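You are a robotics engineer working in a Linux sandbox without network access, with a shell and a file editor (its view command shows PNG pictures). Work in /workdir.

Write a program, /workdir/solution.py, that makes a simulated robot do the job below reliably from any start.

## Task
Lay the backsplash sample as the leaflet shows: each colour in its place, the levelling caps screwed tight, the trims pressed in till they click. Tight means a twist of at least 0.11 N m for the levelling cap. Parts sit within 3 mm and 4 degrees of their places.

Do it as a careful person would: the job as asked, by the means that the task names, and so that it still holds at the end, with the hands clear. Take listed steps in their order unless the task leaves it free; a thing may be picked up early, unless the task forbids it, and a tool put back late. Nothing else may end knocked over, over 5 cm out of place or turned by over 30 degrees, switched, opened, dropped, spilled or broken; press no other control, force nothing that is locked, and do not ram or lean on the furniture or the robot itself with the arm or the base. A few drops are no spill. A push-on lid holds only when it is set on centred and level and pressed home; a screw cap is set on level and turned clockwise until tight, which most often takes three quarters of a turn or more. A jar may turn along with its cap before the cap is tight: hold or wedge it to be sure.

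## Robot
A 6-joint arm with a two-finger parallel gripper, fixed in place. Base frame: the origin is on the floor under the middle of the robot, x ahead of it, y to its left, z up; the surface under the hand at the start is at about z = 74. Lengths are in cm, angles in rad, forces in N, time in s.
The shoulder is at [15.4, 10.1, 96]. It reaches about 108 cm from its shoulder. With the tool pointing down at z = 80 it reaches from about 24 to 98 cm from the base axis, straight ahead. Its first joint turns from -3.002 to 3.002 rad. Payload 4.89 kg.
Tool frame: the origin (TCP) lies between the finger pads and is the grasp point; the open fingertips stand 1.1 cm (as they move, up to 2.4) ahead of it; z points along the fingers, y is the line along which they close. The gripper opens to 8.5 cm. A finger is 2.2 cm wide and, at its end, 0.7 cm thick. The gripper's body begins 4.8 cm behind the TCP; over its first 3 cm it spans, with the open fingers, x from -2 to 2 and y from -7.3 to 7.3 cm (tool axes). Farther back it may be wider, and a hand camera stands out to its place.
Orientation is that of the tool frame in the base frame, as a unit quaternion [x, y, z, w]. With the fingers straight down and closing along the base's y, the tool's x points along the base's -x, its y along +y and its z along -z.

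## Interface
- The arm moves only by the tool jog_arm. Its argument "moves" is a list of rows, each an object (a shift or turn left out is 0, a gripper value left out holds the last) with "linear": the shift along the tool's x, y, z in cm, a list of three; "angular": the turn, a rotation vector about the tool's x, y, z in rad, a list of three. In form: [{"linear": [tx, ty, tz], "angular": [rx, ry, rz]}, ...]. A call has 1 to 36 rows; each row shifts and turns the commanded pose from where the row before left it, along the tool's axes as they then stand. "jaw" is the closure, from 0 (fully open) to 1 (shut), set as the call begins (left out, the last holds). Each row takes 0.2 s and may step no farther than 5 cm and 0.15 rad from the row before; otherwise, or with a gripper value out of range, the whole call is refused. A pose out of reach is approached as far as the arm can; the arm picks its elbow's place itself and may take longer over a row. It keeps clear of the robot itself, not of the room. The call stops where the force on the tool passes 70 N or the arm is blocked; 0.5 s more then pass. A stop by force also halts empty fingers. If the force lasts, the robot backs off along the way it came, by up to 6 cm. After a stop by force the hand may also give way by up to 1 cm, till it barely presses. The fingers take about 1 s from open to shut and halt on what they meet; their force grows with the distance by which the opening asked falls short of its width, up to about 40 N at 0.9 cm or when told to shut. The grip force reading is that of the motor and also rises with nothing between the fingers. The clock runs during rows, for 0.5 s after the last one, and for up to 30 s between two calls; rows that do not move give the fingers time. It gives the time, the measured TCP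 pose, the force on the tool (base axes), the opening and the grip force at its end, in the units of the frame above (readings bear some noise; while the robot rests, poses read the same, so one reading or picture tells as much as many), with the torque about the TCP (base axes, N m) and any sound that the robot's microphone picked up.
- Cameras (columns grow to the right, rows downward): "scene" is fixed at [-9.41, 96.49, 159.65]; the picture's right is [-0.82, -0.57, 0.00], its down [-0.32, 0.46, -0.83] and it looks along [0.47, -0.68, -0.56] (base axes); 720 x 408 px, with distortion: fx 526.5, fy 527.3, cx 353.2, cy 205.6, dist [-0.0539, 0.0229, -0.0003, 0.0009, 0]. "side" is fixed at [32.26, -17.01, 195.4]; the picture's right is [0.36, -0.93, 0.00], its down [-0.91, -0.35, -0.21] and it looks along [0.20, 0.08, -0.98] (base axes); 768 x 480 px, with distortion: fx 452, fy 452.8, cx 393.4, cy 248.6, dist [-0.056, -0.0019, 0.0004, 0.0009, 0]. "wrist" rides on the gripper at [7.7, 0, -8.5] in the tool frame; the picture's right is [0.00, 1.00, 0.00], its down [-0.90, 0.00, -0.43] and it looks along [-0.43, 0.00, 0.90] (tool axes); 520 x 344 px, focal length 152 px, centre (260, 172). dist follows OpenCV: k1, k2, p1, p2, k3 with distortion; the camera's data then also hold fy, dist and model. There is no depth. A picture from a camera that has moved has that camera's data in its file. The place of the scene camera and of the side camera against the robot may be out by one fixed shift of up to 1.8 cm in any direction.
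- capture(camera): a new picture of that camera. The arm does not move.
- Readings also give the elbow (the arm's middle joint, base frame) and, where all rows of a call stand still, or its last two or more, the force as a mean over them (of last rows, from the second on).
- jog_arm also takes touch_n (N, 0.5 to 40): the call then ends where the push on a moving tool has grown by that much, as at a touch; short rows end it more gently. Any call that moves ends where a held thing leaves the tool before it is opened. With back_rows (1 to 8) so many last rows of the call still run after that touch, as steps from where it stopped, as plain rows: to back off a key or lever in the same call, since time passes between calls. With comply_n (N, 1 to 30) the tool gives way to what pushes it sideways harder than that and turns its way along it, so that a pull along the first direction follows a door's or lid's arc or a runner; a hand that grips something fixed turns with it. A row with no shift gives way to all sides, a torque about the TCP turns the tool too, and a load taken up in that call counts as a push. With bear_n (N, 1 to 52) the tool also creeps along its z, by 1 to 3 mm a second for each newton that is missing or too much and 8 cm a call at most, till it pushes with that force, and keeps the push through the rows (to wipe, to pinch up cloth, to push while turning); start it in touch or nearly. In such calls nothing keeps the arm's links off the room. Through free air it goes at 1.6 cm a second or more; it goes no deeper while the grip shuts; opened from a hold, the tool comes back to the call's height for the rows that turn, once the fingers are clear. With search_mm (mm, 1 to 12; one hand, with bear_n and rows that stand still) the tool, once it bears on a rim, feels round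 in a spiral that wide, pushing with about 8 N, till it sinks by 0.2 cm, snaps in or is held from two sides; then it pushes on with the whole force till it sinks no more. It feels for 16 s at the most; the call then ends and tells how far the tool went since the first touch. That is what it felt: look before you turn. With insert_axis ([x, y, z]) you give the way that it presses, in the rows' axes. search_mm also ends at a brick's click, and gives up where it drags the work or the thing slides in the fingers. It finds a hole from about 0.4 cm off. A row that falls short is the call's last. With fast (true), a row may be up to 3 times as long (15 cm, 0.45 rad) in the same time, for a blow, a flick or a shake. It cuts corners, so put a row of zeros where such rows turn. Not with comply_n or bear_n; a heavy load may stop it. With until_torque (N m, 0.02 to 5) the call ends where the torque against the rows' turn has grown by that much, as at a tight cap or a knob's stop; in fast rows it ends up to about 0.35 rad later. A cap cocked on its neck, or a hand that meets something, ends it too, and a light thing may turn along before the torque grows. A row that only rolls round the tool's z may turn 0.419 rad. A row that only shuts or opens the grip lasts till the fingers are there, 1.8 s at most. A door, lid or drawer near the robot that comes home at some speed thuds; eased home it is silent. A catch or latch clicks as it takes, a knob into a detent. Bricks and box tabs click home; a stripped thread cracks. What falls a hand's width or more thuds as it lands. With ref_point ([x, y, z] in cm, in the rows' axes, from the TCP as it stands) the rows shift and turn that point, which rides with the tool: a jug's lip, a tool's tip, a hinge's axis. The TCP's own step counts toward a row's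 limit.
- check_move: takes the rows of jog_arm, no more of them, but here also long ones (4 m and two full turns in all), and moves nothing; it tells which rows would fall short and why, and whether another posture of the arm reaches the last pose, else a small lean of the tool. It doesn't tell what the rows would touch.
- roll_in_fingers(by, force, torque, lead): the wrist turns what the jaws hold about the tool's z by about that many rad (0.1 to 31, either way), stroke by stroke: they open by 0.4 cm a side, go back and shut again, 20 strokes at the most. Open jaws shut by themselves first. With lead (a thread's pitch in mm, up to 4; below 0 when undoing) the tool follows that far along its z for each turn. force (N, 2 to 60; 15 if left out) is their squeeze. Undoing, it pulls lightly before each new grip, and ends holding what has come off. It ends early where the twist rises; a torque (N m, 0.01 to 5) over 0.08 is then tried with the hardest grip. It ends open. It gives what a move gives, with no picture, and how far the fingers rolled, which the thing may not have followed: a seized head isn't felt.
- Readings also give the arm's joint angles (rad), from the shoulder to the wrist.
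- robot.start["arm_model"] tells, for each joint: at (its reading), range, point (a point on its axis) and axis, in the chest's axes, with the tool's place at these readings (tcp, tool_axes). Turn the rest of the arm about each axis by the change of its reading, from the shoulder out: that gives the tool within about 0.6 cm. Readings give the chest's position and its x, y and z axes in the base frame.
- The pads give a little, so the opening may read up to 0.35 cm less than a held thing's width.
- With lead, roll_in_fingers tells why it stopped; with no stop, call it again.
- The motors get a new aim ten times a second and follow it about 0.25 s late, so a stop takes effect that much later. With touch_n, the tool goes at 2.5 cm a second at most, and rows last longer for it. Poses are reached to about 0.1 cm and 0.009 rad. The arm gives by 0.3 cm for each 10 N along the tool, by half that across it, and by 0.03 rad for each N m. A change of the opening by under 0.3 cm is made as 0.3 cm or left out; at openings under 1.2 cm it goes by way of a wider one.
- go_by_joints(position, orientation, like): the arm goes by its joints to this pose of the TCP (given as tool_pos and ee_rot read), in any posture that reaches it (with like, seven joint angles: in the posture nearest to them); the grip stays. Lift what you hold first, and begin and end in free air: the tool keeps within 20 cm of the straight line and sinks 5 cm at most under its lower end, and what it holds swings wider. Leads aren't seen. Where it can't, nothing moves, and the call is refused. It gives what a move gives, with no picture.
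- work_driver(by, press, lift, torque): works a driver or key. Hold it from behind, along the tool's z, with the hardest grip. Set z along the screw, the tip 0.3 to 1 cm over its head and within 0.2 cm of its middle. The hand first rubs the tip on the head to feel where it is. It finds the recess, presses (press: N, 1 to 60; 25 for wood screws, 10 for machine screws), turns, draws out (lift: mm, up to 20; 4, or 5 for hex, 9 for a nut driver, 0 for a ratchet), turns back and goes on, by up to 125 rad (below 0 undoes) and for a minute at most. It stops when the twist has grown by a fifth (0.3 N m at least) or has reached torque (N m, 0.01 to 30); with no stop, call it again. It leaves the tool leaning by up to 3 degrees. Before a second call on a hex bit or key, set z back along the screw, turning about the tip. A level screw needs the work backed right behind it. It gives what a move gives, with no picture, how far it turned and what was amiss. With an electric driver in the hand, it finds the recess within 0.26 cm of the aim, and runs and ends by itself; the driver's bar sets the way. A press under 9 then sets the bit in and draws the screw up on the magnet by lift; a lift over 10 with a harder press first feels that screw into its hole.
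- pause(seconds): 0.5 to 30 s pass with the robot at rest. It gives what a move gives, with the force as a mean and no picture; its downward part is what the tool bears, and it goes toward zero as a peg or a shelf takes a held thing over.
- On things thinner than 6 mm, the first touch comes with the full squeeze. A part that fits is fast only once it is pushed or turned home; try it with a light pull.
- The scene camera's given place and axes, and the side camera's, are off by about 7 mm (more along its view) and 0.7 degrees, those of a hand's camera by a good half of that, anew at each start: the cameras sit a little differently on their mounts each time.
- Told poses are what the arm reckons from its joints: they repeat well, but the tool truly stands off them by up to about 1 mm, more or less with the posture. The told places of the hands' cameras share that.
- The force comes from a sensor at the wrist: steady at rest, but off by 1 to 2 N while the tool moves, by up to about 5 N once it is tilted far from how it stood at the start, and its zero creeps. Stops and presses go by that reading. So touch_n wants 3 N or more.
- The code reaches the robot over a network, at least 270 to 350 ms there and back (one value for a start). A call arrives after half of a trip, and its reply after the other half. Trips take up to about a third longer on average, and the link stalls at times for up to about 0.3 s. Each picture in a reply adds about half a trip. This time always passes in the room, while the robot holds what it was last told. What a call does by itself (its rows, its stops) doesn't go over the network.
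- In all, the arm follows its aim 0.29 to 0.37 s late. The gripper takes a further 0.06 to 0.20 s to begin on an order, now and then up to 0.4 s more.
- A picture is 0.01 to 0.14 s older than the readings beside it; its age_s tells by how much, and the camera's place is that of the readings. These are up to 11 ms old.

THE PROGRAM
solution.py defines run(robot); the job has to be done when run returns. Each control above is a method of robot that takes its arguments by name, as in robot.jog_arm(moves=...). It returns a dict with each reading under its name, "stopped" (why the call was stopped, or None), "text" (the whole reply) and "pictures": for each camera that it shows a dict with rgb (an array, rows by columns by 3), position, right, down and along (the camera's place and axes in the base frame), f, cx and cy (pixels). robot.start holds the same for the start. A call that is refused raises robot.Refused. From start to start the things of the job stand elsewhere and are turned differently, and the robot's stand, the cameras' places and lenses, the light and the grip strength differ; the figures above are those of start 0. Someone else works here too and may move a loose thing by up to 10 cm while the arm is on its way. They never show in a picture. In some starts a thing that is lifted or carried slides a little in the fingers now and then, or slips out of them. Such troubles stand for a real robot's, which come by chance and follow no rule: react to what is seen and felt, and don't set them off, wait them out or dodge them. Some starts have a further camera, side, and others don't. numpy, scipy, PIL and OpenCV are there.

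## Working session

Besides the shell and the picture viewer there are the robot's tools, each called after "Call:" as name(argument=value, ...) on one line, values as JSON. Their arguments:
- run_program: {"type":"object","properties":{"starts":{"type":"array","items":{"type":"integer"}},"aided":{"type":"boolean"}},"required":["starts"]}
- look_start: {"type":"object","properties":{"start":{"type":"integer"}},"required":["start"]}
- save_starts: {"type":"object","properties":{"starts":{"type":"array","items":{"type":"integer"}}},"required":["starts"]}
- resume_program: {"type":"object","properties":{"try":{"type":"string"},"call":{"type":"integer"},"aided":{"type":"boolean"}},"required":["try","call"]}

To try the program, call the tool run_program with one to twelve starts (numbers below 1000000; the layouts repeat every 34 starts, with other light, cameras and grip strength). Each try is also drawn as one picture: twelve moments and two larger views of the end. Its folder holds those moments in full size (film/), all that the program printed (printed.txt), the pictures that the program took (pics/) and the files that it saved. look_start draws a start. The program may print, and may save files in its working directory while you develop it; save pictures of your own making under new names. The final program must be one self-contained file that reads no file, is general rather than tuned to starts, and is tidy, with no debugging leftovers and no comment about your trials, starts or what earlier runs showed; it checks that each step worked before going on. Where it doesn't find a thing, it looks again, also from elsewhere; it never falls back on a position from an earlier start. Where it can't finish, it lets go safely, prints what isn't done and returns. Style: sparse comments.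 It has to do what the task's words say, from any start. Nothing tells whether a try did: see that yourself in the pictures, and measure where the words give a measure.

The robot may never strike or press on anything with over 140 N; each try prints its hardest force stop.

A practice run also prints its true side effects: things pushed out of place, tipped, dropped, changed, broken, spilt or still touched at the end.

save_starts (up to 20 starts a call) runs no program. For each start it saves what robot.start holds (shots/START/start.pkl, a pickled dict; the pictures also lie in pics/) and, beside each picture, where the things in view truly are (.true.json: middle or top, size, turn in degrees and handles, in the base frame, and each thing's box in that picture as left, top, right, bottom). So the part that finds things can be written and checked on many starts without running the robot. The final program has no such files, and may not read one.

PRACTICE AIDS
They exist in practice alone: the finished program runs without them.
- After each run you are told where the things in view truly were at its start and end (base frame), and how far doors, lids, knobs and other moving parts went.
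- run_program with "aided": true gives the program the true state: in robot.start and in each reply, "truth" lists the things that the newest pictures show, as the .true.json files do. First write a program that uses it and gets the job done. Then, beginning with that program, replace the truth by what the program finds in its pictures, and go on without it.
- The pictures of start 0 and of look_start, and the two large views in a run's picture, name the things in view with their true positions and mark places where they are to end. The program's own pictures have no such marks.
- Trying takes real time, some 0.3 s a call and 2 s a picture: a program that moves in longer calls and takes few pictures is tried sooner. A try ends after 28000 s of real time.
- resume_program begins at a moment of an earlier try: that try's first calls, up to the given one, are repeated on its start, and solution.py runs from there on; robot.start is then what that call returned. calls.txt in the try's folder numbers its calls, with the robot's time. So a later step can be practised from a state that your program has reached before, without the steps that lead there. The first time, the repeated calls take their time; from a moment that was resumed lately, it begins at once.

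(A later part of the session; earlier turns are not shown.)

View /workdir/v/s.png

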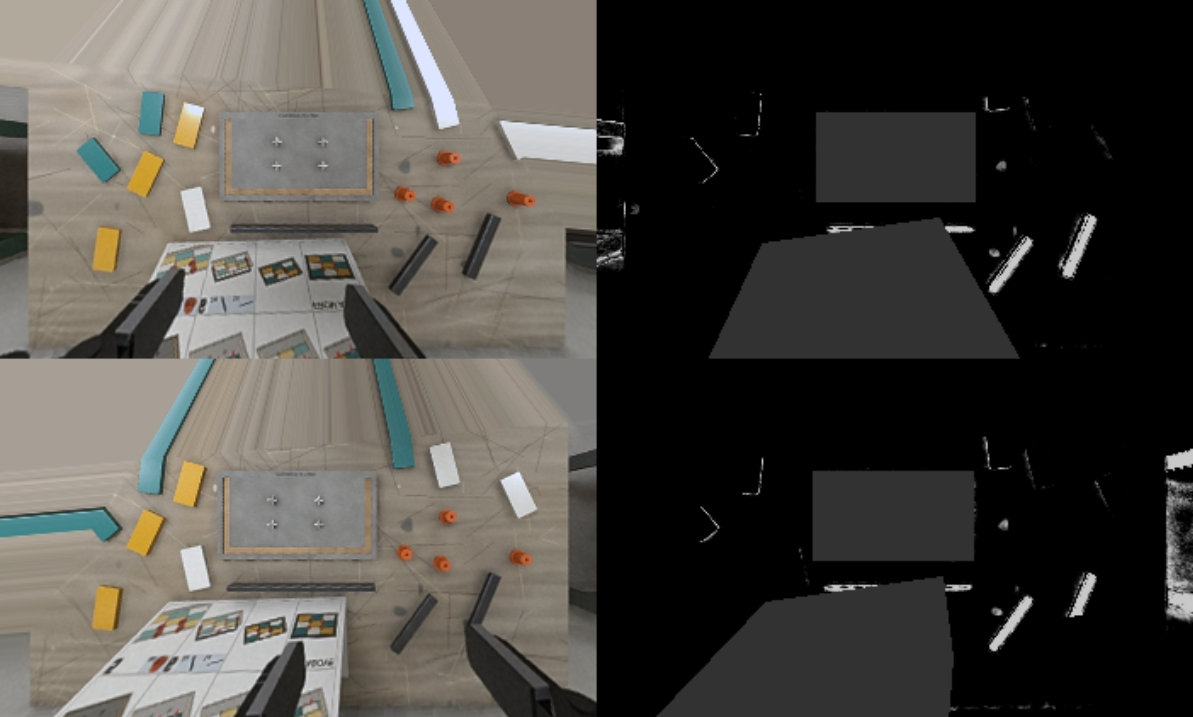

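```bash
cd /workdir && wc -l src/*.py && cat src/a_head.py src/b_view.py src/c_arm.py
```

```text
  118 src/a_head.py
  240 src/b_view.py
   98 src/c_arm.py
  364 src/d_parts.py
  287 src/e_room.py
  406 src/f_hand.py
  349 src/g_job.py
 1862 total
"""Lays the backsplash sample: tiles row by row, then the levelling caps, then the trims.

Lengths are in cm. The board frame has u to the right and v to the back, as seen
from the counter side, and its origin in the middle of the tile field.
"""
from copy import copy
from dataclasses import dataclass, replace
from itertools import product

import cv2
import numpy as np
from scipy.ndimage import gaussian_filter1d
from scipy.optimize import least_squares
from scipy.spatial.transform import Rotation

# The leaflet's rows in the order of its steps, each from left to right.
ROWS = ((0, ("white", "amber", "teal")),
        (1, ("teal", "white", "amber")),
        (-1, ("amber", "teal", "white")))
COLOURS = ("white", "amber", "teal")

TABLE_Z = 74.0
BOARD_H, POST_H, POST_R, CROSS_H = 2.0, 2.7, 0.35, 0.7
FACE_U, FACE_V, GROOVE, RIM, FRONT_V = 15.57, 8.07, 1.49, 1.21, -9.48
EDGE_U, BACK_V = FACE_U + GROOVE + RIM, FACE_V + GROOVE + RIM
PITCH_U, PITCH_V = 10.4, 5.4
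TILE = np.array([10.0, 5.0, 1.0])
TRIM_W, TRIM_H, LONG, SHORT = 1.4, 2.5, 34.0, 16.0
CAP_H, CAP_R, FLANGE_R, FLANGE_H = 2.7, 1.25, 1.8, 0.35
LEAFLET = np.array([42.0, 19.5, 26.5])

MAX_OPENING, FINGER_HALF = 8.52, 1.08
UP = np.array([0.0, 0.0, 1.0])


class Failed(Exception):
    """A step did not work out."""


class Hopeless(Failed):
    """Trying the step again will not help."""


def rot(vector):
    return Rotation.from_rotvec(vector).as_matrix()


def rotvec(matrix):
    return Rotation.from_matrix(matrix).as_rotvec()


def heading(angle):
    return np.array([np.cos(angle), np.sin(angle), 0.0])


def bearing(vector):
    return float(np.arctan2(vector[1], vector[0]))


def wrap(angle, period=2 * np.pi):
    return (angle + period / 2) % period - period / 2


def flat(vector):
    return float(np.hypot(vector[0], vector[1]))


def at_height(point, z):
    return np.array([point[0], point[1], z], float)


def upright(yaw):
    """Fingers down, with the hand camera looking towards yaw."""
    return rot(UP * yaw) @ np.diag([-1.0, 1.0, -1.0])


def leaning(yaw, lean, towards):
    """As upright, with the fingers swung out by lean in the direction towards."""
    return rot(lean * heading(towards - np.pi / 2)) @ upright(yaw)


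def tip_ahead(opening):
    """How far the fingertips stand ahead of the TCP."""
    return float(np.interp(opening, [0, 1.7, 3.45, 5.05, 6.85, 8.52], [2.39, 2.41, 2.30, 2.11, 1.70, 1.10]))


@dataclass
class Pose:
    p: np.ndarray
    R: np.ndarray

    def __call__(self, points):
        return np.asarray(points, float) @ self.R.T + self.p

    def __matmul__(self, other):
        return Pose(self(other.p), self.R @ other.R)

    def local(self, points):
        return (np.asarray(points, float) - self.p) @ self.R

    def inverse(self):
        return Pose(-self.R.T @ self.p, self.R.T)

    def nudged(self, step):
        """Shifted and turned in its own axes."""
        return Pose(self(step[:3]), self.R @ rot(step[3:6]))

    def shifted(self, vector):
        return Pose(self.p + vector, self.R)

    @property
    def yaw(self):
        return bearing(self.R[:, 0])


def level_pose(point, yaw):
    return Pose(np.array(point, float), rot(UP * yaw))


# ---------------------------------------------------------------- pictures

def camera_pose(picture):
    axes = np.array([picture["right"], picture["down"], picture["along"]], float).T
    return Pose(np.array(picture["position"], float), Rotation.from_matrix(axes).as_matrix())


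def box_corners(low, high):
    return np.array([[x, y, z] for x in (low[0], high[0]) for y in (low[1], high[1]) for z in (low[2], high[2])])


class HandCamera:
    """The hand camera's mount and white balance, as told and as calibrated."""

    def __init__(self, start):
        chest = np.array(start["chest axes"], float).T
        axes = chest @ np.array(start["arm_model"]["tool_axes"], float).T
        tool = Pose(np.array(start["tool_pos"], float), Rotation.from_matrix(axes).as_matrix())
        self.told_mount = tool.inverse() @ camera_pose(start["pictures"]["wrist"])
        self.correction = np.zeros(6)
        self.gains = np.ones(3, np.float32)


class View:
    def __init__(self, camera, picture, opening):
        self.camera, self.opening = camera, opening
        self.raw = np.asarray(picture["rgb"])
        self.told = camera_pose(picture)
        self.tool = self.told @ camera.told_mount.inverse()
        self.f, self.centre = picture["f"], np.array([picture["cx"], picture["cy"]], float)
        self.refresh()

    def refresh(self):
        self.eye = self.told.nudged(self.camera.correction)
        self.clear = self.beside_gripper()
        rgb = self.raw.astype(np.float32) * self.camera.gains
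        self.rgb = rgb / np.float32(np.median(rgb[:len(rgb) * 3 // 5].mean(2)) + 1)

    def project(self, points, eye=None):
        q = (eye or self.eye).local(points)
        return self.f * q[..., :2] / np.maximum(q[..., 2:], 0.5) + self.centre

    def on_plane(self, pixels, z):
        pixels = np.asarray(pixels, float)
        rays = np.concatenate([(pixels - self.centre) / self.f, np.ones_like(pixels[..., :1])], -1) @ self.eye.R.T
        return self.eye.p + rays * ((z - self.eye.p[2]) / np.minimum(rays[..., 2:], -0.02))

    def beside_gripper(self):
        half, tip = self.opening / 2, tip_ahead(self.opening)
        parts = [box_corners((-3.8, -3.8, -9), (3.8, 3.8, -6.4)), box_corners((-2.2, -1.6, -9), (2.2, 1.6, -4.8))]
        for side in (np.array([1, 1, 1]), np.array([1, -1, 1])):
            parts.append(side * box_corners((-1.1, half, tip - 4), (1.1, half + 1.2, tip)))
            joint = box_corners((-1.9, half, tip - 5.5), (1.9, half + 3.2, tip - 4.2))
            parts.append(side * np.vstack([joint, box_corners((-1.9, 0.5, -9.5), (1.9, 7, -8))]))
        return 1 - self.cover(map(self.tool, parts), 2 if self.camera.correction.any() else 10)

    def cover(self, bodies, margin=0):
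        """A mask of the pixels on convex bodies, each given by its corners."""
        mask = np.zeros(self.raw.shape[:2], np.uint8)
        for corners in bodies:
            outline = np.clip(self.project(corners), -3000, 3000).round().astype(np.int32)
            cv2.fillConvexPoly(mask, cv2.convexHull(outline), 1)
        return cv2.dilate(mask, np.ones((2 * margin + 1,) * 2, np.uint8)) if margin else mask

    def without(self, mask):
        view = copy(self)
        view.clear = self.clear & ~mask
        return view

    def sample(self, pixels, image=None):
        pixels = np.asarray(pixels, np.float32)
        return cv2.remap(self.rgb if image is None else image, pixels[..., 0], pixels[..., 1],
                         cv2.INTER_CUBIC, borderMode=cv2.BORDER_REPLICATE)

    def shows(self, pixels):
        pixels = np.asarray(pixels, np.float32)
        grid = pixels.reshape(len(pixels), -1, 2)
        return cv2.remap(self.clear, grid[..., 0], grid[..., 1], cv2.INTER_NEAREST).reshape(pixels.shape[:-1]) > 0

    def plan(self, frame, half_u, half_v, step, image=None):
        """The picture laid out on the u-v plane of a frame, and where that is valid."""
        u, v = np.meshgrid(np.arange(-half_u, half_u + step / 2, step), np.arange(-half_v, half_v + step / 2, step))
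        points = frame(np.dstack([u, v, 0 * u]))
        pixels = self.project(points)
        return self.sample(pixels, image), self.shows(pixels) & (self.eye.local(points)[..., 2] > 1)


def outline_points(segments, spacing):
    """Points along 3-D segments, with the direction of each."""
    points, directions = [], []
    for a, b in np.asarray(segments, float):
        length = np.linalg.norm(b - a)
        count = max(2, int(length / spacing))
        points.append(a + np.outer((np.arange(count) + 0.5) / count, b - a))
        directions.append(np.tile((b - a) / length, (count, 1)))
    return np.vstack(points), np.vstack(directions)


def find_edges(view, points, directions, image, reach, least):
    """Where image falls most steeply across each model edge, going from its left to its right.

    Returns the mask of edges found, their pixels and their normals.
    """
    pixels = view.project(points)
    along = view.project(points + 0.05 * directions) - pixels
    along /= np.linalg.norm(along, axis=1, keepdims=True) + 1e-9
    normal = np.c_[-along[:, 1], along[:, 0]]
    steps = np.arange(-reach - 1.5, reach + 1.51, 0.25)
    line = pixels[:, None] + steps[None, :, None] * normal[:, None]
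    profile = np.mean([view.sample(line + k * along[:, None], image) for k in (-1.2, 0, 1.2)], axis=0)
    fall = -4 * gaussian_filter1d(profile, 2.0, axis=1, order=1, mode="nearest")
    peak = (fall[:, 1:-1] >= fall[:, :-2]) & (fall[:, 1:-1] > fall[:, 2:]) & (np.abs(steps[1:-1]) <= reach)
    score = peak * fall[:, 1:-1] * np.exp(-0.5 * (steps[1:-1] / reach) ** 2)
    best, rows = score.argmax(1) + 1, np.arange(len(points))
    before, top, after = fall[rows, best - 1], fall[rows, best], fall[rows, best + 1]
    offset = steps[best] + 0.125 * (before - after) / np.minimum(before - 2 * top + after, -1e-9)
    found = pixels + offset[:, None] * normal
    good = peak[rows, best - 1] & (top > least) & view.shows(found - 2 * normal) & view.shows(found + 2 * normal)
    return good, found, normal


def solve(residuals, start, spread, centre=None):
    """Robust least squares with a Gaussian prior of the given spread."""
    centre = np.zeros(len(start)) if centre is None else centre

    def cost(x):
        r = residuals(x) / 0.35
        return np.r_[0.35 * r * np.sqrt(np.log1p(r * r + 1e-12) / (r * r + 1e-12)), (x - centre) / spread]
    return least_squares(cost, start, x_scale=spread, max_nfev=25).x


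# ---------------------------------------------------------------- the board

PORTRAIT_STEP = 0.2


def board_outline(inner=True):
    """The top edges of the board, each with the grey surface on its left."""
    a, b, c, d = FACE_U, FACE_V, FACE_U + GROOVE, FACE_V + GROOVE
    edges = [((c, d), (c, -b)), ((-c, d), (c, d)), ((-c, -b), (-c, d)),
             ((EDGE_U, FRONT_V), (EDGE_U, BACK_V)), ((EDGE_U, BACK_V), (-EDGE_U, BACK_V)),
             ((-EDGE_U, BACK_V), (-EDGE_U, FRONT_V)), ((-EDGE_U, FRONT_V), (EDGE_U, FRONT_V))]
    if inner:
        edges += [((a, -b), (a, b)), ((a, b), (-a, b)), ((-a, b), (-a, -b))]
    return outline_points([[(*p, 0), (*q, 0)] for p, q in edges], 0.8)


def greyness(view):
    """High on the board's grey, low on both the groove's wood and its dark walls."""
    return view.rgb.mean(2) - 1.1 * (view.rgb[..., 0] - view.rgb[..., 2])


def spot_board(view, z, near=None):
    """Matches a drawing of the board against the picture. Returns (score, pose)."""
    step = 0.5
    u, v = np.meshgrid(np.arange(-20, 20.1, step), np.arange(-12.5, 12.6, step))
    drawing = np.full(u.shape, 0.4, np.float32)
    drawing[(abs(u) < EDGE_U) & (v > FRONT_V) & (v < BACK_V)] = 0
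    drawing[(abs(u) < FACE_U + GROOVE) & (v > -FACE_V) & (v < FACE_V + GROOVE)] = 0.9
    drawing[(abs(u) < FACE_U) & (v < FACE_V) & (v > FRONT_V)] = 0
    drawing = cv2.GaussianBlur(drawing, (0, 0), 0.8)
    if near is None:
        middle, half, yaws = view.on_plane(view.centre, z), 70, np.radians(np.arange(0, 360, 4))
    else:
        middle, half, yaws = near.p, 26, near.yaw + np.radians(np.arange(-5, 5.1, 0.5))
    best = (-1.0, None)
    for yaw in yaws:
        frame = level_pose(middle, yaw)
        rgb, valid = view.plan(frame, half, half, step)
        if valid.sum() < drawing.size / 2:
            continue
        warmth = np.log(np.maximum(rgb[..., 0], 0.1) / np.maximum(rgb[..., 2], 0.1))
        usual = np.median(warmth[valid])
        warmth = np.where(valid, np.clip(warmth, usual - 0.35, usual + 0.45), usual).astype(np.float32)
        warmth += np.float32(0.01) * (np.indices(warmth.shape).sum(0) % 2).astype(np.float32)
        _, score, _, corner = cv2.minMaxLoc(cv2.matchTemplate(warmth, drawing, cv2.TM_CCOEFF_NORMED))
        if score > best[0]:
            best = (score, level_pose(frame([corner[0] * step - half + 20, corner[1] * step - half + 12.5, 0]), yaw))
    return best


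def portrait(view, board, margin=0.0):
    """The edges of brightness and warmth on the board, strong and faint ones alike."""
    rgb, valid = view.plan(board.shifted(0.3 * UP), 18.8 + margin, 10.4 + margin, PORTRAIT_STEP)
    layers = cv2.GaussianBlur(np.dstack([rgb.mean(2), 2 * (rgb[..., 0] - rgb[..., 2])]), (0, 0), 1)
    return (np.tanh(20 * np.dstack(np.gradient(layers, axis=(0, 1)))) * valid[..., None]).astype(np.float32)


def follow_board(view, board, former):
    """Matches a former portrait of the board against the picture. Returns (score, pose)."""
    best = (-1.0, None)
    for turn in np.radians(np.arange(-15, 15.1, 0.5)):
        frame = level_pose(board.p, board.yaw + turn)
        match = cv2.matchTemplate(portrait(view, frame, 10), former, cv2.TM_CCORR_NORMED)
        _, score, _, corner = cv2.minMaxLoc(match)
        if score > best[0]:
            best = (score, level_pose(frame([*(np.array(corner) * PORTRAIT_STEP - 10), 0]), frame.yaw))
    return best


def balance_white(view, board):
    rgb, valid = view.plan(board, 14, 7, 0.5)
    grey = np.median(rgb[valid], axis=0)
    view.camera.gains *= (grey.mean() / grey).astype(np.float32)


def fit_board(views, board, calibrate=False):
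    """Moves the board onto its edges, and with calibrate the camera's mount too.

    Returns the board and the share of its edges that agree.
    """
    camera = views[0].camera
    points, directions = board_outline(inner=calibrate)
    x = np.r_[board.p[:2], board.yaw, board.p[2], camera.correction]
    spread = np.array([2, 2, 0.1, 0.1, 0.6, 0.6, 0.8, 0.01, 0.01, 0.01])[:None if calibrate else 3]
    start, fixed = x[:len(spread)], x[len(spread):]
    images = [greyness(view) for view in views]
    guesses = [spot_board(view, board.p[2], board)[1] if calibrate else board for view in views]
    for tolerance in (1.1, 0.7, 0.4, 0.25, 0.2)[0 if calibrate else 2:]:
        matches, in_view = [], 0
        for view, image, guess in zip(views, images, guesses):
            view.eye = view.told.nudged(x[4:])
            reach = max(1.5, tolerance * view.f / np.linalg.norm(view.eye.p - board.p))
            matches.append(find_edges(view, guess(points), directions @ guess.R.T, image, reach, 0.03))
            in_view += view.shows(view.project(board(points))).sum()

        def residuals(values):
            y = np.r_[values, fixed]
            world = level_pose(y[[0, 1, 3]], y[2])(points)
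            return np.concatenate([((view.project(world[good], view.told.nudged(y[4:])) - found[good])
                                    * normal[good]).sum(1) for view, (good, found, normal) in zip(views, matches)])
        x = np.r_[solve(residuals, x[:len(spread)], spread, start), fixed]
        board = level_pose(x[[0, 1, 3]], x[2])
        guesses = [board] * len(views)
    if calibrate:
        camera.correction = x[4:]
        for view in views:
            view.refresh()
    return board, (np.abs(residuals(x[:len(spread)])) < 0.6).sum() / max(in_view, 1)


# ---------------------------------------------------------------- the arm

STILL = {"linear": [0.0, 0.0, 0.0]}
PIVOT = np.array([6.0, 0.0, 0.0])


def radius(point):
    return flat(point - PIVOT)


def azimuth(point):
    return bearing(point - PIVOT)


def natural_yaw(point):
    """The yaw at which the wrist is in the middle of its range."""
    return azimuth(point) - np.arcsin(min(12.7 / radius(point), 1.0))


def tool_yaw(pose):
    """The yaw of a tool pose, counted on from the middle of the wrist's range."""
    m = pose.R @ upright(0).T
    middle = natural_yaw(pose([0, 0, -24]))
    return middle + wrap(np.arctan2(m[1, 0] - m[0, 1], m[0, 0] + m[1, 1]) - middle)


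class Arm:
    """Keeps track of the commanded pose (goal) beside the measured one (pose)."""

    def __init__(self, robot):
        self.robot = robot
        self.camera = HandCamera(robot.start)
        self.clicked = False
        self.read(robot.start)
        self.goal = self.pose

    def read(self, reply):
        self.reply, self.stopped = reply, reply.get("stopped")
        self.pose = Pose(np.array(reply["tool_pos"], float), Rotation.from_quat(reply["ee_rot"]).as_matrix())
        self.force, self.torque = np.array(reply["contact_force"], float), np.array(reply["ft_torque"], float)
        self.opening = float(reply["opening"])
        self.clicked |= any(word in str(reply.get("heard")) for word in ("snap", "click"))

    def waypoints(self, targets, step, turn):
        poses = [self.goal]
        for target in targets:
            a = poses[-1]
            spin = rot(UP * (tool_yaw(target) - tool_yaw(a)))
            rest = rotvec(target.R @ (spin @ a.R).T)
            angle = abs(tool_yaw(target) - tool_yaw(a)) + np.linalg.norm(rest)
            count = int(np.ceil(max(np.linalg.norm(target.p - a.p) / step, angle / turn, 1e-6)))
            for k in np.arange(1, count + 1) / count:
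                R = rot(k * rest) @ rot(UP * k * (tool_yaw(target) - tool_yaw(a))) @ a.R
                poses.append(Pose(a.p + k * (target.p - a.p), R))
        return poses

    def move(self, *targets, step=4.0, turn=0.14, settle=2, **options):
        """Goes through the poses. Returns why it was stopped, or None."""
        poses = self.waypoints(targets, step, turn)
        poses += [poses[-1]] * settle
        for first in range(0, len(poses) - 1, 36):
            part = poses[first:first + 37]
            rows = [{"linear": a.local(b.p).tolist(), "angular": rotvec(a.R.T @ b.R).tolist()}
                    for a, b in zip(part, part[1:])]
            self.read(self.robot.jog_arm(moves=rows, **options))
            self.goal = part[-1]
            if self.stopped:
                self.goal = self.nearest_on(part)
                return self.stopped
        if settle >= 2 and np.linalg.norm(self.force) < 4:
            self.resync()
        return None

    def nearest_on(self, poses):
        fine = [Pose(a.p + k * (b.p - a.p), a.R @ rot(k * rotvec(a.R.T @ b.R)))
                for a, b in zip(poses, poses[1:]) for k in np.linspace(0, 1, 11)]
        best = min(fine, key=lambda q: np.linalg.norm(q.p - self.pose.p) + 10 * np.linalg.norm(q.R - self.pose.R))
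        return best if np.linalg.norm(best.p - self.pose.p) < 0.6 else self.pose

    def resync(self):
        """Drops whatever lies between goal and pose beyond the arm's own scatter."""
        shift, twist = self.pose.p - self.goal.p, rotvec(self.pose.R @ self.goal.R.T)
        self.goal = Pose(self.pose.p - np.clip(shift, -0.06, 0.06), rot(-np.clip(twist, -0.005, 0.005)) @ self.pose.R)

    def wait(self, rows=3, **options):
        self.read(self.robot.jog_arm(moves=[STILL] * rows, **options))

    def grip(self, opening):
        self.wait(1, jaw=float(np.clip(1 - opening / MAX_OPENING, 0, 1)))

    def roll(self, **options):
        self.read(self.robot.roll_in_fingers(**options))
        self.goal = self.pose

    def look(self):
        return View(self.camera, self.robot.capture(camera="wrist")["pictures"]["wrist"], self.opening)
```

```bash
cd /workdir && cat src/d_parts.py
```

```text
# ---------------------------------------------------------------- the parts

PLAN_STEP = 0.4


@dataclass(eq=False)
class Part:
    """A tile, cap or trim. Its pose is at the middle of its underside, with x along it.

    A stray is not known to rest flat and has to be looked at from several sides.
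    """
    kind: str
    size: np.ndarray
    pose: Pose
    colour: str = ""
    stray: bool = False
    seen_from: float = 99.0
    sightings: int = 1

    @property
    def name(self):
        return {"tile": self.colour + " tile", "cap": "cap"}.get(self.kind, self.kind + " trim")

    @property
    def is_trim(self):
        return self.kind in ("long", "short")

    @property
    def lying(self):
        return self.is_trim and self.size[1] > self.size[2]

    @property
    def toppled(self):
        return self.kind == "cap" and self.pose.R[2, 2] < 0.55

    @property
    def centre(self):
        return self.pose(UP * self.size[2] / 2)

    def moved(self, pose):
        return replace(self, pose=pose)

    def distance(self, points):
        """From the footprint, negative inside it."""
        q = np.abs(self.pose.local(points)[..., :2])
        if self.kind in ("cap", "post"):
            return np.linalg.norm(q, axis=-1) - self.size[0] / 2
        q = q - self.size[:2] / 2
        return np.linalg.norm(np.maximum(q, 0), axis=-1) + np.minimum(q.max(-1), 0)

    def gap(self, points):
        """From the body. Heights are known better than places, so passing over it counts for more."""
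        z = self.pose.local(points)[..., 2]
        over = z - self.size[2]
        return np.maximum.reduce([self.distance(points), np.where(over > 0.1, over + 0.5, -9), -z - 0.5])

    def corners(self):
        """Points that span its outline, in its own axes."""
        if self.kind == "cap":
            ring = np.array([heading(a) for a in np.linspace(0, 2 * np.pi, 24, endpoint=False)])
            return np.vstack([ring * FLANGE_R, ring * FLANGE_R + UP * FLANGE_H, ring * CAP_R + UP * CAP_H])
        return box_corners(self.size * [-0.5, -0.5, 0], self.size * [0.5, 0.5, 1])

    def body(self):
        return self.pose(self.corners())

    def grid(self, share=1.0, z=0.0):
        x, y = np.meshgrid(*(np.linspace(-0.5, 0.5, max(3, int(n / 0.8))) * n * share for n in self.size[:2]))
        return self.pose(np.c_[x.ravel(), y.ravel(), np.full(x.size, z)])


def sizes_of(kind):
    if kind in ("long", "short"):
        length = LONG if kind == "long" else SHORT
        return [np.array([length, TRIM_W, TRIM_H]), np.array([length, TRIM_H, TRIM_W])]
    return [TILE if kind == "tile" else np.array([2 * FLANGE_R, 2 * FLANGE_R, CAP_H])]


def ramp(value, zero, one):
    return np.clip((value - zero) / (one - zero), 0, 1).astype(np.float32)


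def hues(rgb):
    """Redness, yellowness and brightness on a log scale."""
    log = np.log(np.maximum(rgb, 0.03))
    return log[..., 0] - log[..., 1], log[..., 1] - log[..., 2], log[..., 1]


def contrast(view, part):
    """A picture in which the part is higher than what lies round it."""
    r, g, b = np.moveaxis(view.rgb, -1, 0)
    if part.kind == "tile":
        return {"teal": 1.5 * (g - r), "amber": 0.8 * (r - b), "white": 0.4 * (g + b)}[part.colour]
    if part.kind == "cap":
        return 1.2 * (r - g)
    dark = -0.7 * g - 1.2 * np.abs(r - b + 0.05) / (g + 0.1)
    return cv2.morphologyEx(dark, cv2.MORPH_CLOSE, np.ones((3, 3)))


def colour_of(view, part):
    """Glare only ever bleaches a tile, so a little colour outweighs much white."""
    pixels = view.project(part.grid(0.8, TILE[2]))
    red, yellow, _ = hues(view.sample(pixels[None])[0][view.shows(pixels)])
    teal, amber = (red < -0.22).sum(), (yellow > 0.42).sum()
    return "white" if max(teal, amber) < 0.2 * len(red) else "teal" if teal > amber else "amber"


def silhouette(view, part, top_only=False):
    """Points on the part's outline as this view sees it, their directions and their weights."""
    corners = part.corners()
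    inset, rounding = {"cap": (0, 0), "tile": (0.08, 0.08)}.get(part.kind, (0.31, 0.28))
    corners = corners - inset * np.sign(corners - UP * part.size[2] / 2)
    if top_only:
        corners = corners[corners[:, 2] > part.size[2] / 2]
    hull = cv2.convexHull(view.project(part.pose(corners)).astype(np.float32), clockwise=True, returnPoints=False)
    ring = corners[hull.ravel()]
    segments = [(a, b) for a, b in zip(ring, np.roll(ring, -1, 0)) if abs(a[2] - b[2]) < 0.5]
    points, directions = outline_points(segments, 0.25)
    weights = np.where((points[:, 2] > 0.5) | (part.kind == "cap"), 1.0, 0.4)
    outwards = np.cross(points - part.pose.local(view.eye.p), directions)
    return points + rounding * outwards / np.linalg.norm(outwards, axis=1, keepdims=True), directions, weights


def fit_part(view, part, spread=(1, 1, 0, 0, 0, 0.2), tolerances=(1.2, 0.7, 0.4, 0.25), top_only=False):
    """Moves the part onto its outline, in the directions that have a spread.

    Returns it with the share of its outline that agrees and with the number of ends that do.
    """
    image = contrast(view, part)
    scale = view.f / np.linalg.norm(view.eye.p - part.pose.p)
    # After the pose come the outline's swelling in pixels and a trim's seeming excess of length at each end.
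    spread = np.r_[spread, 0.4, 0.4] * [1, 1, 1, 1, 1, part.kind != "cap", 1, part.is_trim]
    free, start = spread > 0, part.pose
    x = np.zeros(8)

    def filled(values):
        x[free] = values
        return x
    for tolerance in tolerances:
        points, directions, weights = silhouette(view, part, top_only)
        end = np.sign(points[:, 0]) * (np.abs(directions[:, 1]) > 0.9)
        stretch = np.outer(end, [1, 0, 0])
        good, found, normal = find_edges(view, part.pose(points + x[7] * stretch), directions @ part.pose.R.T, image,
                                         max(1.5, tolerance * scale), 0.04)
        if good.sum() < 6:
            return part, 0.0, 0

        def residuals(y):
            return ((view.project(start.nudged(y)(points + y[7] * stretch)) - found) * normal).sum(1) + y[6]
        filled(solve(lambda y: (residuals(filled(y)) * weights)[good], x[free], spread[free]))
        part = part.moved(start.nudged(x))
    agrees = good & (np.abs(residuals(x)) < max(1.0, 0.17 * scale))
    shown = view.shows(view.project(part.pose(points))) | agrees
    ends = sum(agrees[end == side].sum() >= max(1, 0.4 * (end == side).sum()) for side in (-1, 1))
    return part, weights[agrees].sum() / max(weights[shown].sum(), 0.5 * weights.sum()), ends * (abs(x[7]) < 0.5)


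def best_fit(view, part):
    """Fits a part as it may rest. Seen from above, a trim's sides mirror the table and may not show."""
    away = (part.pose.p - view.eye.p) / (view.eye.p[2] - part.pose.p[2]) * [1, 1, 0]
    steep = part.is_trim and abs(away @ part.pose.R[:, 1]) < 0.6
    fits = []
    for size, top_only in product(sizes_of(part.kind), (False, True)[:1 + steep]):
        pose = part.pose.shifted(-away * (size[2] * (0.8 if top_only else 0.5) - 1))
        fits.append(fit_part(view, replace(part, size=size, pose=pose), top_only=top_only))
    return max(fits, key=lambda fit: fit[1] + 0.2 * fit[2])


def blur(image, sigma):
    small = cv2.resize(image, None, fx=0.25, fy=0.25, interpolation=cv2.INTER_AREA)
    return cv2.resize(cv2.GaussianBlur(small, (0, 0), sigma / PLAN_STEP / 4), image.shape[::-1])


class Plan:
    """One view laid out on the table, sorted into wood, tile, cap and trim."""

    def __init__(self, view, board):
        self.frame = level_pose(at_height(board([0, 6, 0]), board.p[2] - BOARD_H + 1), board.yaw)
        half = np.array([70.0, 42.0])
        rgb, self.valid = view.plan(self.frame, *half, PLAN_STEP)
        v, u = np.indices(self.valid.shape)
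        away = self.frame(np.dstack([u * PLAN_STEP - half[0], v * PLAN_STEP - half[1], 0 * u])) - view.eye.p
        self.valid &= np.hypot(away[..., 0], away[..., 1]) < -1.7 * away[..., 2]
        self.half = half
        self.view, self.outside = view, np.ones(self.valid.shape, np.float32)
        self.hide(board(box_corners((-EDGE_U, FRONT_V, -BOARD_H), (EDGE_U, BACK_V, 0))))
        red, yellow, bright = hues(rgb)
        self.warm = ramp(red + yellow, 0.04, 0.14) * (red + yellow < 0.7)
        wood = self.valid * self.outside * self.warm
        for _ in range(3):
            usual = ((blur(wood * bright, 4) + 0.03 * blur(wood * bright, 14))
                     / (blur(wood, 4) + 0.03 * blur(wood, 14) + 1e-6))
            wood = wood * (np.abs(bright - usual) < 0.3)
        bright = bright - usual
        cap = ramp(red, 0.25, 0.45) * ramp(red - 0.6 * yellow, -0.1, 0.05)
        teal, amber = ramp(red, -0.1, -0.3), ramp(yellow, 0.35, 0.6) * (1 - cap)
        white = ramp(bright, 0.12, 0.28) * ramp(red + yellow, 0.2, 0.1)
        dark = ramp(bright, -0.15, -0.35) * ramp(red + yellow, 0.2, 0.08) * (1 - teal)
        self.maps = {"tile": np.maximum.reduce([teal, amber, white]), "cap": cap, "long": dark, "short": dark}

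    def hide(self, points):
        """Leaves out the cells behind the hull of the points."""
        eye = self.view.eye.p
        behind = eye + (points - eye) * ((self.frame.p[2] - eye[2]) / np.minimum(points[:, 2:] - eye[2], -0.5))
        cells = (self.frame.local(behind)[:, :2] + self.half) / PLAN_STEP
        cv2.fillConvexPoly(self.outside, cv2.convexHull(cells.round().astype(np.int32)), 0)

    def share(self, layer, points):
        """The mean of a layer under those of the points that are in view; None if few are."""
        cells = ((self.frame.local(points)[None, :, :2] + self.half) / PLAN_STEP).astype(np.float32)
        seen, values = (cv2.remap(image.astype(np.float32), cells[..., 0], cells[..., 1], cv2.INTER_NEAREST)
                        for image in (self.valid * self.outside, layer))
        return float(values[seen > 0].mean()) if seen.mean() > 0.4 else None

    def lies_on_wood(self, part):
        ring = np.array([[x, side * (part.size[1] / 2 + 2.8), 0] for side in (-1, 1)
                         for x in np.linspace(-0.5, 0.5, 15) * part.size[0]])
        sides = [self.share(self.warm, part.pose(half)) for half in (ring[:15], ring[15:])]
        return part.kind == "cap" or np.mean([0.5 if side is None else side for side in sides]) > 0.4

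    def candidates(self, kind):
        """Poses at which a box of this kind's size is filled and stands free, the best first."""
        length, width, turns = {"tile": (10, 5, 18), "cap": (3.2, 3.2, 1), "short": (16, 1.4, 36),
                                "long": (34, 1.4, 72)}[kind]
        filled = self.maps[kind] * self.valid * self.outside
        rows, columns = np.nonzero(filled > 0.5)
        if len(rows) < 20:
            return []
        middle = np.array([columns.max() + columns.min(), rows.max() + rows.min()]) / 2
        side = int(np.hypot(np.ptp(rows), np.ptp(columns))) + 20
        crowded = np.maximum(filled, 0.7 * ~self.valid).astype(np.float32)
        layers = np.dstack([filled, crowded]).astype(np.float32)
        found = []
        for yaw in np.arange(turns) * np.pi / turns:
            turn = rot(UP * yaw)[:2, :2]
            back = np.c_[turn, middle - turn @ [side / 2, side / 2]]
            turned = cv2.warpAffine(layers, back, (side, side), flags=cv2.INTER_LINEAR | cv2.WARP_INVERSE_MAP)

            def total(layer, x, y):
                box = (int(x / PLAN_STEP / 2) * 2 + 1, int(y / PLAN_STEP / 2) * 2 + 1)
                return cv2.boxFilter(turned[..., layer], -1, box, normalize=False), box[0] * box[1]
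            inside, count = total(0, length - 0.8, width)
            (near, few), (long, many) = total(1, length + 1.6, width), total(1, length + 4.0, width)
            ends = (long - near) / (many - few)
            (near, few), (wide, many) = total(1, length, width + 1.2), total(1, length, width + 3.6)
            score = inside / count - 0.9 * ends - 0.5 * (wide - near) / (many - few)
            peaks = (score > 0.55) & (score >= cv2.dilate(score, np.ones((7, 7))))
            for row, column in zip(*np.nonzero(peaks)):
                u, v = back @ [column, row, 1] * PLAN_STEP - self.half
                found.append((score[row, column] + 0.01 * inside[row, column] / count,
                              level_pose(self.frame([u, v, -1]), self.frame.yaw + yaw)))
        return [pose for _, pose in sorted(found, key=lambda item: -item[0])]


def find_parts(plan):
    """The loose parts on the table that a view shows."""
    view, parts = plan.view, []
    for kind in ("tile", "cap", "long", "short"):
        tried = []
        for pose in plan.candidates(kind):
            if any(other.distance(pose.p) < 0.5 for other in tried + parts):
                continue
            part = Part(kind, sizes_of(kind)[0], pose)
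            if kind == "tile":
                part.colour = colour_of(view, part)
            part, agree, ends = best_fit(view, part)
            tried.append(part.moved(pose))
            whole = ends >= {"cap": 0, "tile": 1}.get(kind, 2)
            if (agree > 0.62 and whole and abs(plan.frame.local(part.pose.p)[0]) < 64 and plan.lies_on_wood(part)
                    and all(other.distance(part.pose.p) > 0 for other in parts)):
                part.seen_from = float(np.linalg.norm(view.eye.p - part.pose.p))
                parts.append(part)
    return parts


def find_leaflet(plans):
    """The middle of the leaflet's lower edge, with y pointing behind it."""
    seen = sum(plan.valid.astype(np.float32) for plan in plans)
    warm = (sum(plan.valid * plan.warm for plan in plans) + 0.05) / (seen + 0.1)
    x, y = np.meshgrid(np.arange(-26, 26.1, PLAN_STEP), np.arange(-3.2, 8.1, PLAN_STEP))
    drawing = ((np.abs(x) > LEAFLET[0] / 2) | (y < 0)).astype(np.float32)
    frame, half, best = plans[0].frame, plans[0].half, (-1.0, None)
    for yaw in np.radians(np.arange(-20, 20.1, 2)):
        window = Pose(frame([0, 20, -1]), frame.R @ rot(UP * yaw))
        u, v = np.meshgrid(np.arange(-48, 48, PLAN_STEP), np.arange(-16, 20, PLAN_STEP))
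        cells = ((frame.local(window(np.dstack([u, v, 0 * u])))[..., :2] + half) / PLAN_STEP).astype(np.float32)
        patch = cv2.remap(warm.astype(np.float32), cells[..., 0], cells[..., 1], cv2.INTER_LINEAR, borderValue=0.5)
        _, score, _, (column, row) = cv2.minMaxLoc(cv2.matchTemplate(patch, drawing, cv2.TM_CCOEFF_NORMED))
        if score > best[0]:
            best = (score, Pose(window([u[row, column] + 26, v[row, column] + 3.2, 0]), window.R))
    return best


# ---------------------------------------------------------------- strays

def evidence(view, part, known):
    """1 where a pixel has the part's colour, -1 where it has not, 0 where nothing can be told."""
    red, yellow, bright = hues(cv2.GaussianBlur(view.rgb, (0, 0), 0.7))
    free = (view.clear > 0) & (view.cover(known, 2) == 0)
    wood = free & (red + yellow > 0.1) & (red + yellow < 0.6)
    bright = bright - np.median(bright[wood if wood.sum() > 500 else view.clear > 0])
    cap = ramp(red, 0.25, 0.45) * ramp(red - 0.6 * yellow, -0.1, 0.05)
    white = ramp(bright, 0.08, 0.26) * ramp(red + yellow, 0.22, 0.12) * ramp(red, -0.2, -0.1)
    dark = np.maximum(ramp(bright, -0.35, -0.6) * ramp(red + yellow, 0.25, 0.12),
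                      ramp(bright, 0.1, -0.1) * ramp(red + yellow, 0.0, -0.1)) * ramp(red, -0.3, -0.15)
    like = {"teal": ramp(red, -0.1, -0.3), "amber": ramp(yellow, 0.35, 0.6) * (1 - cap), "white": white,
            "cap": cap}.get(part.colour or part.kind, dark)
    if part.colour in ("teal", "amber"):
        like = np.maximum(like, 0.5 * ramp(bright, 0.1, 0.3))
    return np.where(free, 2 * like - 1, np.minimum(2 * like - 1, 0) * view.clear).astype(np.float32)


def stray_spots(view, part, known, z, reach, least=0.08):
    """Unexplained patches of the part's colour, the likeliest first."""
    step, frame = 0.4, level_pose(at_height(part.centre, z), 0)
    image, valid = view.plan(frame, reach, reach, step, evidence(view, part, known))
    mask = cv2.morphologyEx((valid & (image > 0.3)).astype(np.uint8), cv2.MORPH_OPEN, np.ones((2, 2), np.uint8))
    _, _, stats, middles = cv2.connectedComponentsWithStats(cv2.morphologyEx(mask, cv2.MORPH_CLOSE, np.ones((5, 5))))
    full, spots = part.size[0] * part.size[1:].max(), []
    for area, middle in zip(stats[1:, cv2.CC_STAT_AREA] * step ** 2, middles[1:] * step - reach):
        if least * full < area < 3 * full:
            spots.append((min(area / full, 0.6) / (1 + (flat(middle) / 10) ** 2), frame([*middle, 0])))
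    return [point for _, point in sorted(spots, key=lambda spot: -spot[0])]


def fit_stray(views, part, known, point, ground):
    """Breeds poses above the ground until the part's outline fills a patch of its colour in all views.

    Returns the part and the share of its outline that is filled.
    """
    random = np.random.default_rng(0)
    images = [evidence(view, part, known) for view in views]
    weights = [(view.eye.local(point)[2] / view.f) ** 2 for view in views]
    corners = part.corners() - UP * part.size[2] / 2
    if part.kind != "cap":
        corners -= np.sign(corners) * (0.2 if part.is_trim else 0.1)

    def scored(pose):
        above = (pose(corners)[:, 2] - ground(pose(corners))).min()
        pose = pose.shifted(UP * max(0.0, -above))
        area = sum(weight * image[view.cover([pose(corners)]) > 0].sum()
                   for view, image, weight in zip(views, images, weights))
        return area * (1 - 0.03 * np.clip(above - 0.6, 0, 1)), pose

    def guess():
        roll = random.normal(0, 0.3 if part.kind == "tile" else 2)
        R = rot(UP * random.uniform(0, 2 * np.pi)) @ rot([0, random.normal(0, 0.08), 0]) @ rot([roll, 0, 0])
        return Pose(point + random.normal(0, 1, 3) + R[:, 0] * random.normal(0, part.size[0] / 6), R)
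    swing = 2 / np.array([part.size[1:].max(), part.size[0], part.size[0]])
    spread = np.r_[max(1, part.size[0] / 10), 1, 1, swing]
    best = [scored(guess()) for _ in range(1200)]
    for scale, kept in zip(np.geomspace(0.9, 0.06, 30), np.geomspace(40, 5, 30).astype(int)):
        best = sorted(best, key=lambda item: -item[0])[:kept]
        steps = random.normal(0, scale, (200, 6)) * spread * (random.random((200, 6)) < 0.6)
        best += [scored(best[k % kept][1].nudged(step)) for k, step in enumerate(steps)]
    pose = max(best, key=lambda item: item[0])[1]
    inside = np.concatenate([image[view.cover([pose(corners)]) > 0] for view, image in zip(views, images)])
    filled = inside.sum() / max(np.abs(inside).sum(), 0.3 * len(inside), 1)
    quarters = {"cap": (0,), "tile": (0, 2)}.get(part.kind, range(4))
    turns = max(quarters, key=lambda k: (pose.R @ rot([k * np.pi / 2, 0, 0]))[2, 2])
    R, size = pose.R @ rot([turns * np.pi / 2, 0, 0]), part.size[[0, 2, 1]] if turns % 2 else part.size
    return replace(part, size=size, pose=Pose(pose.p - R[:, 2] * size[2] / 2, R), stray=True), filled
```

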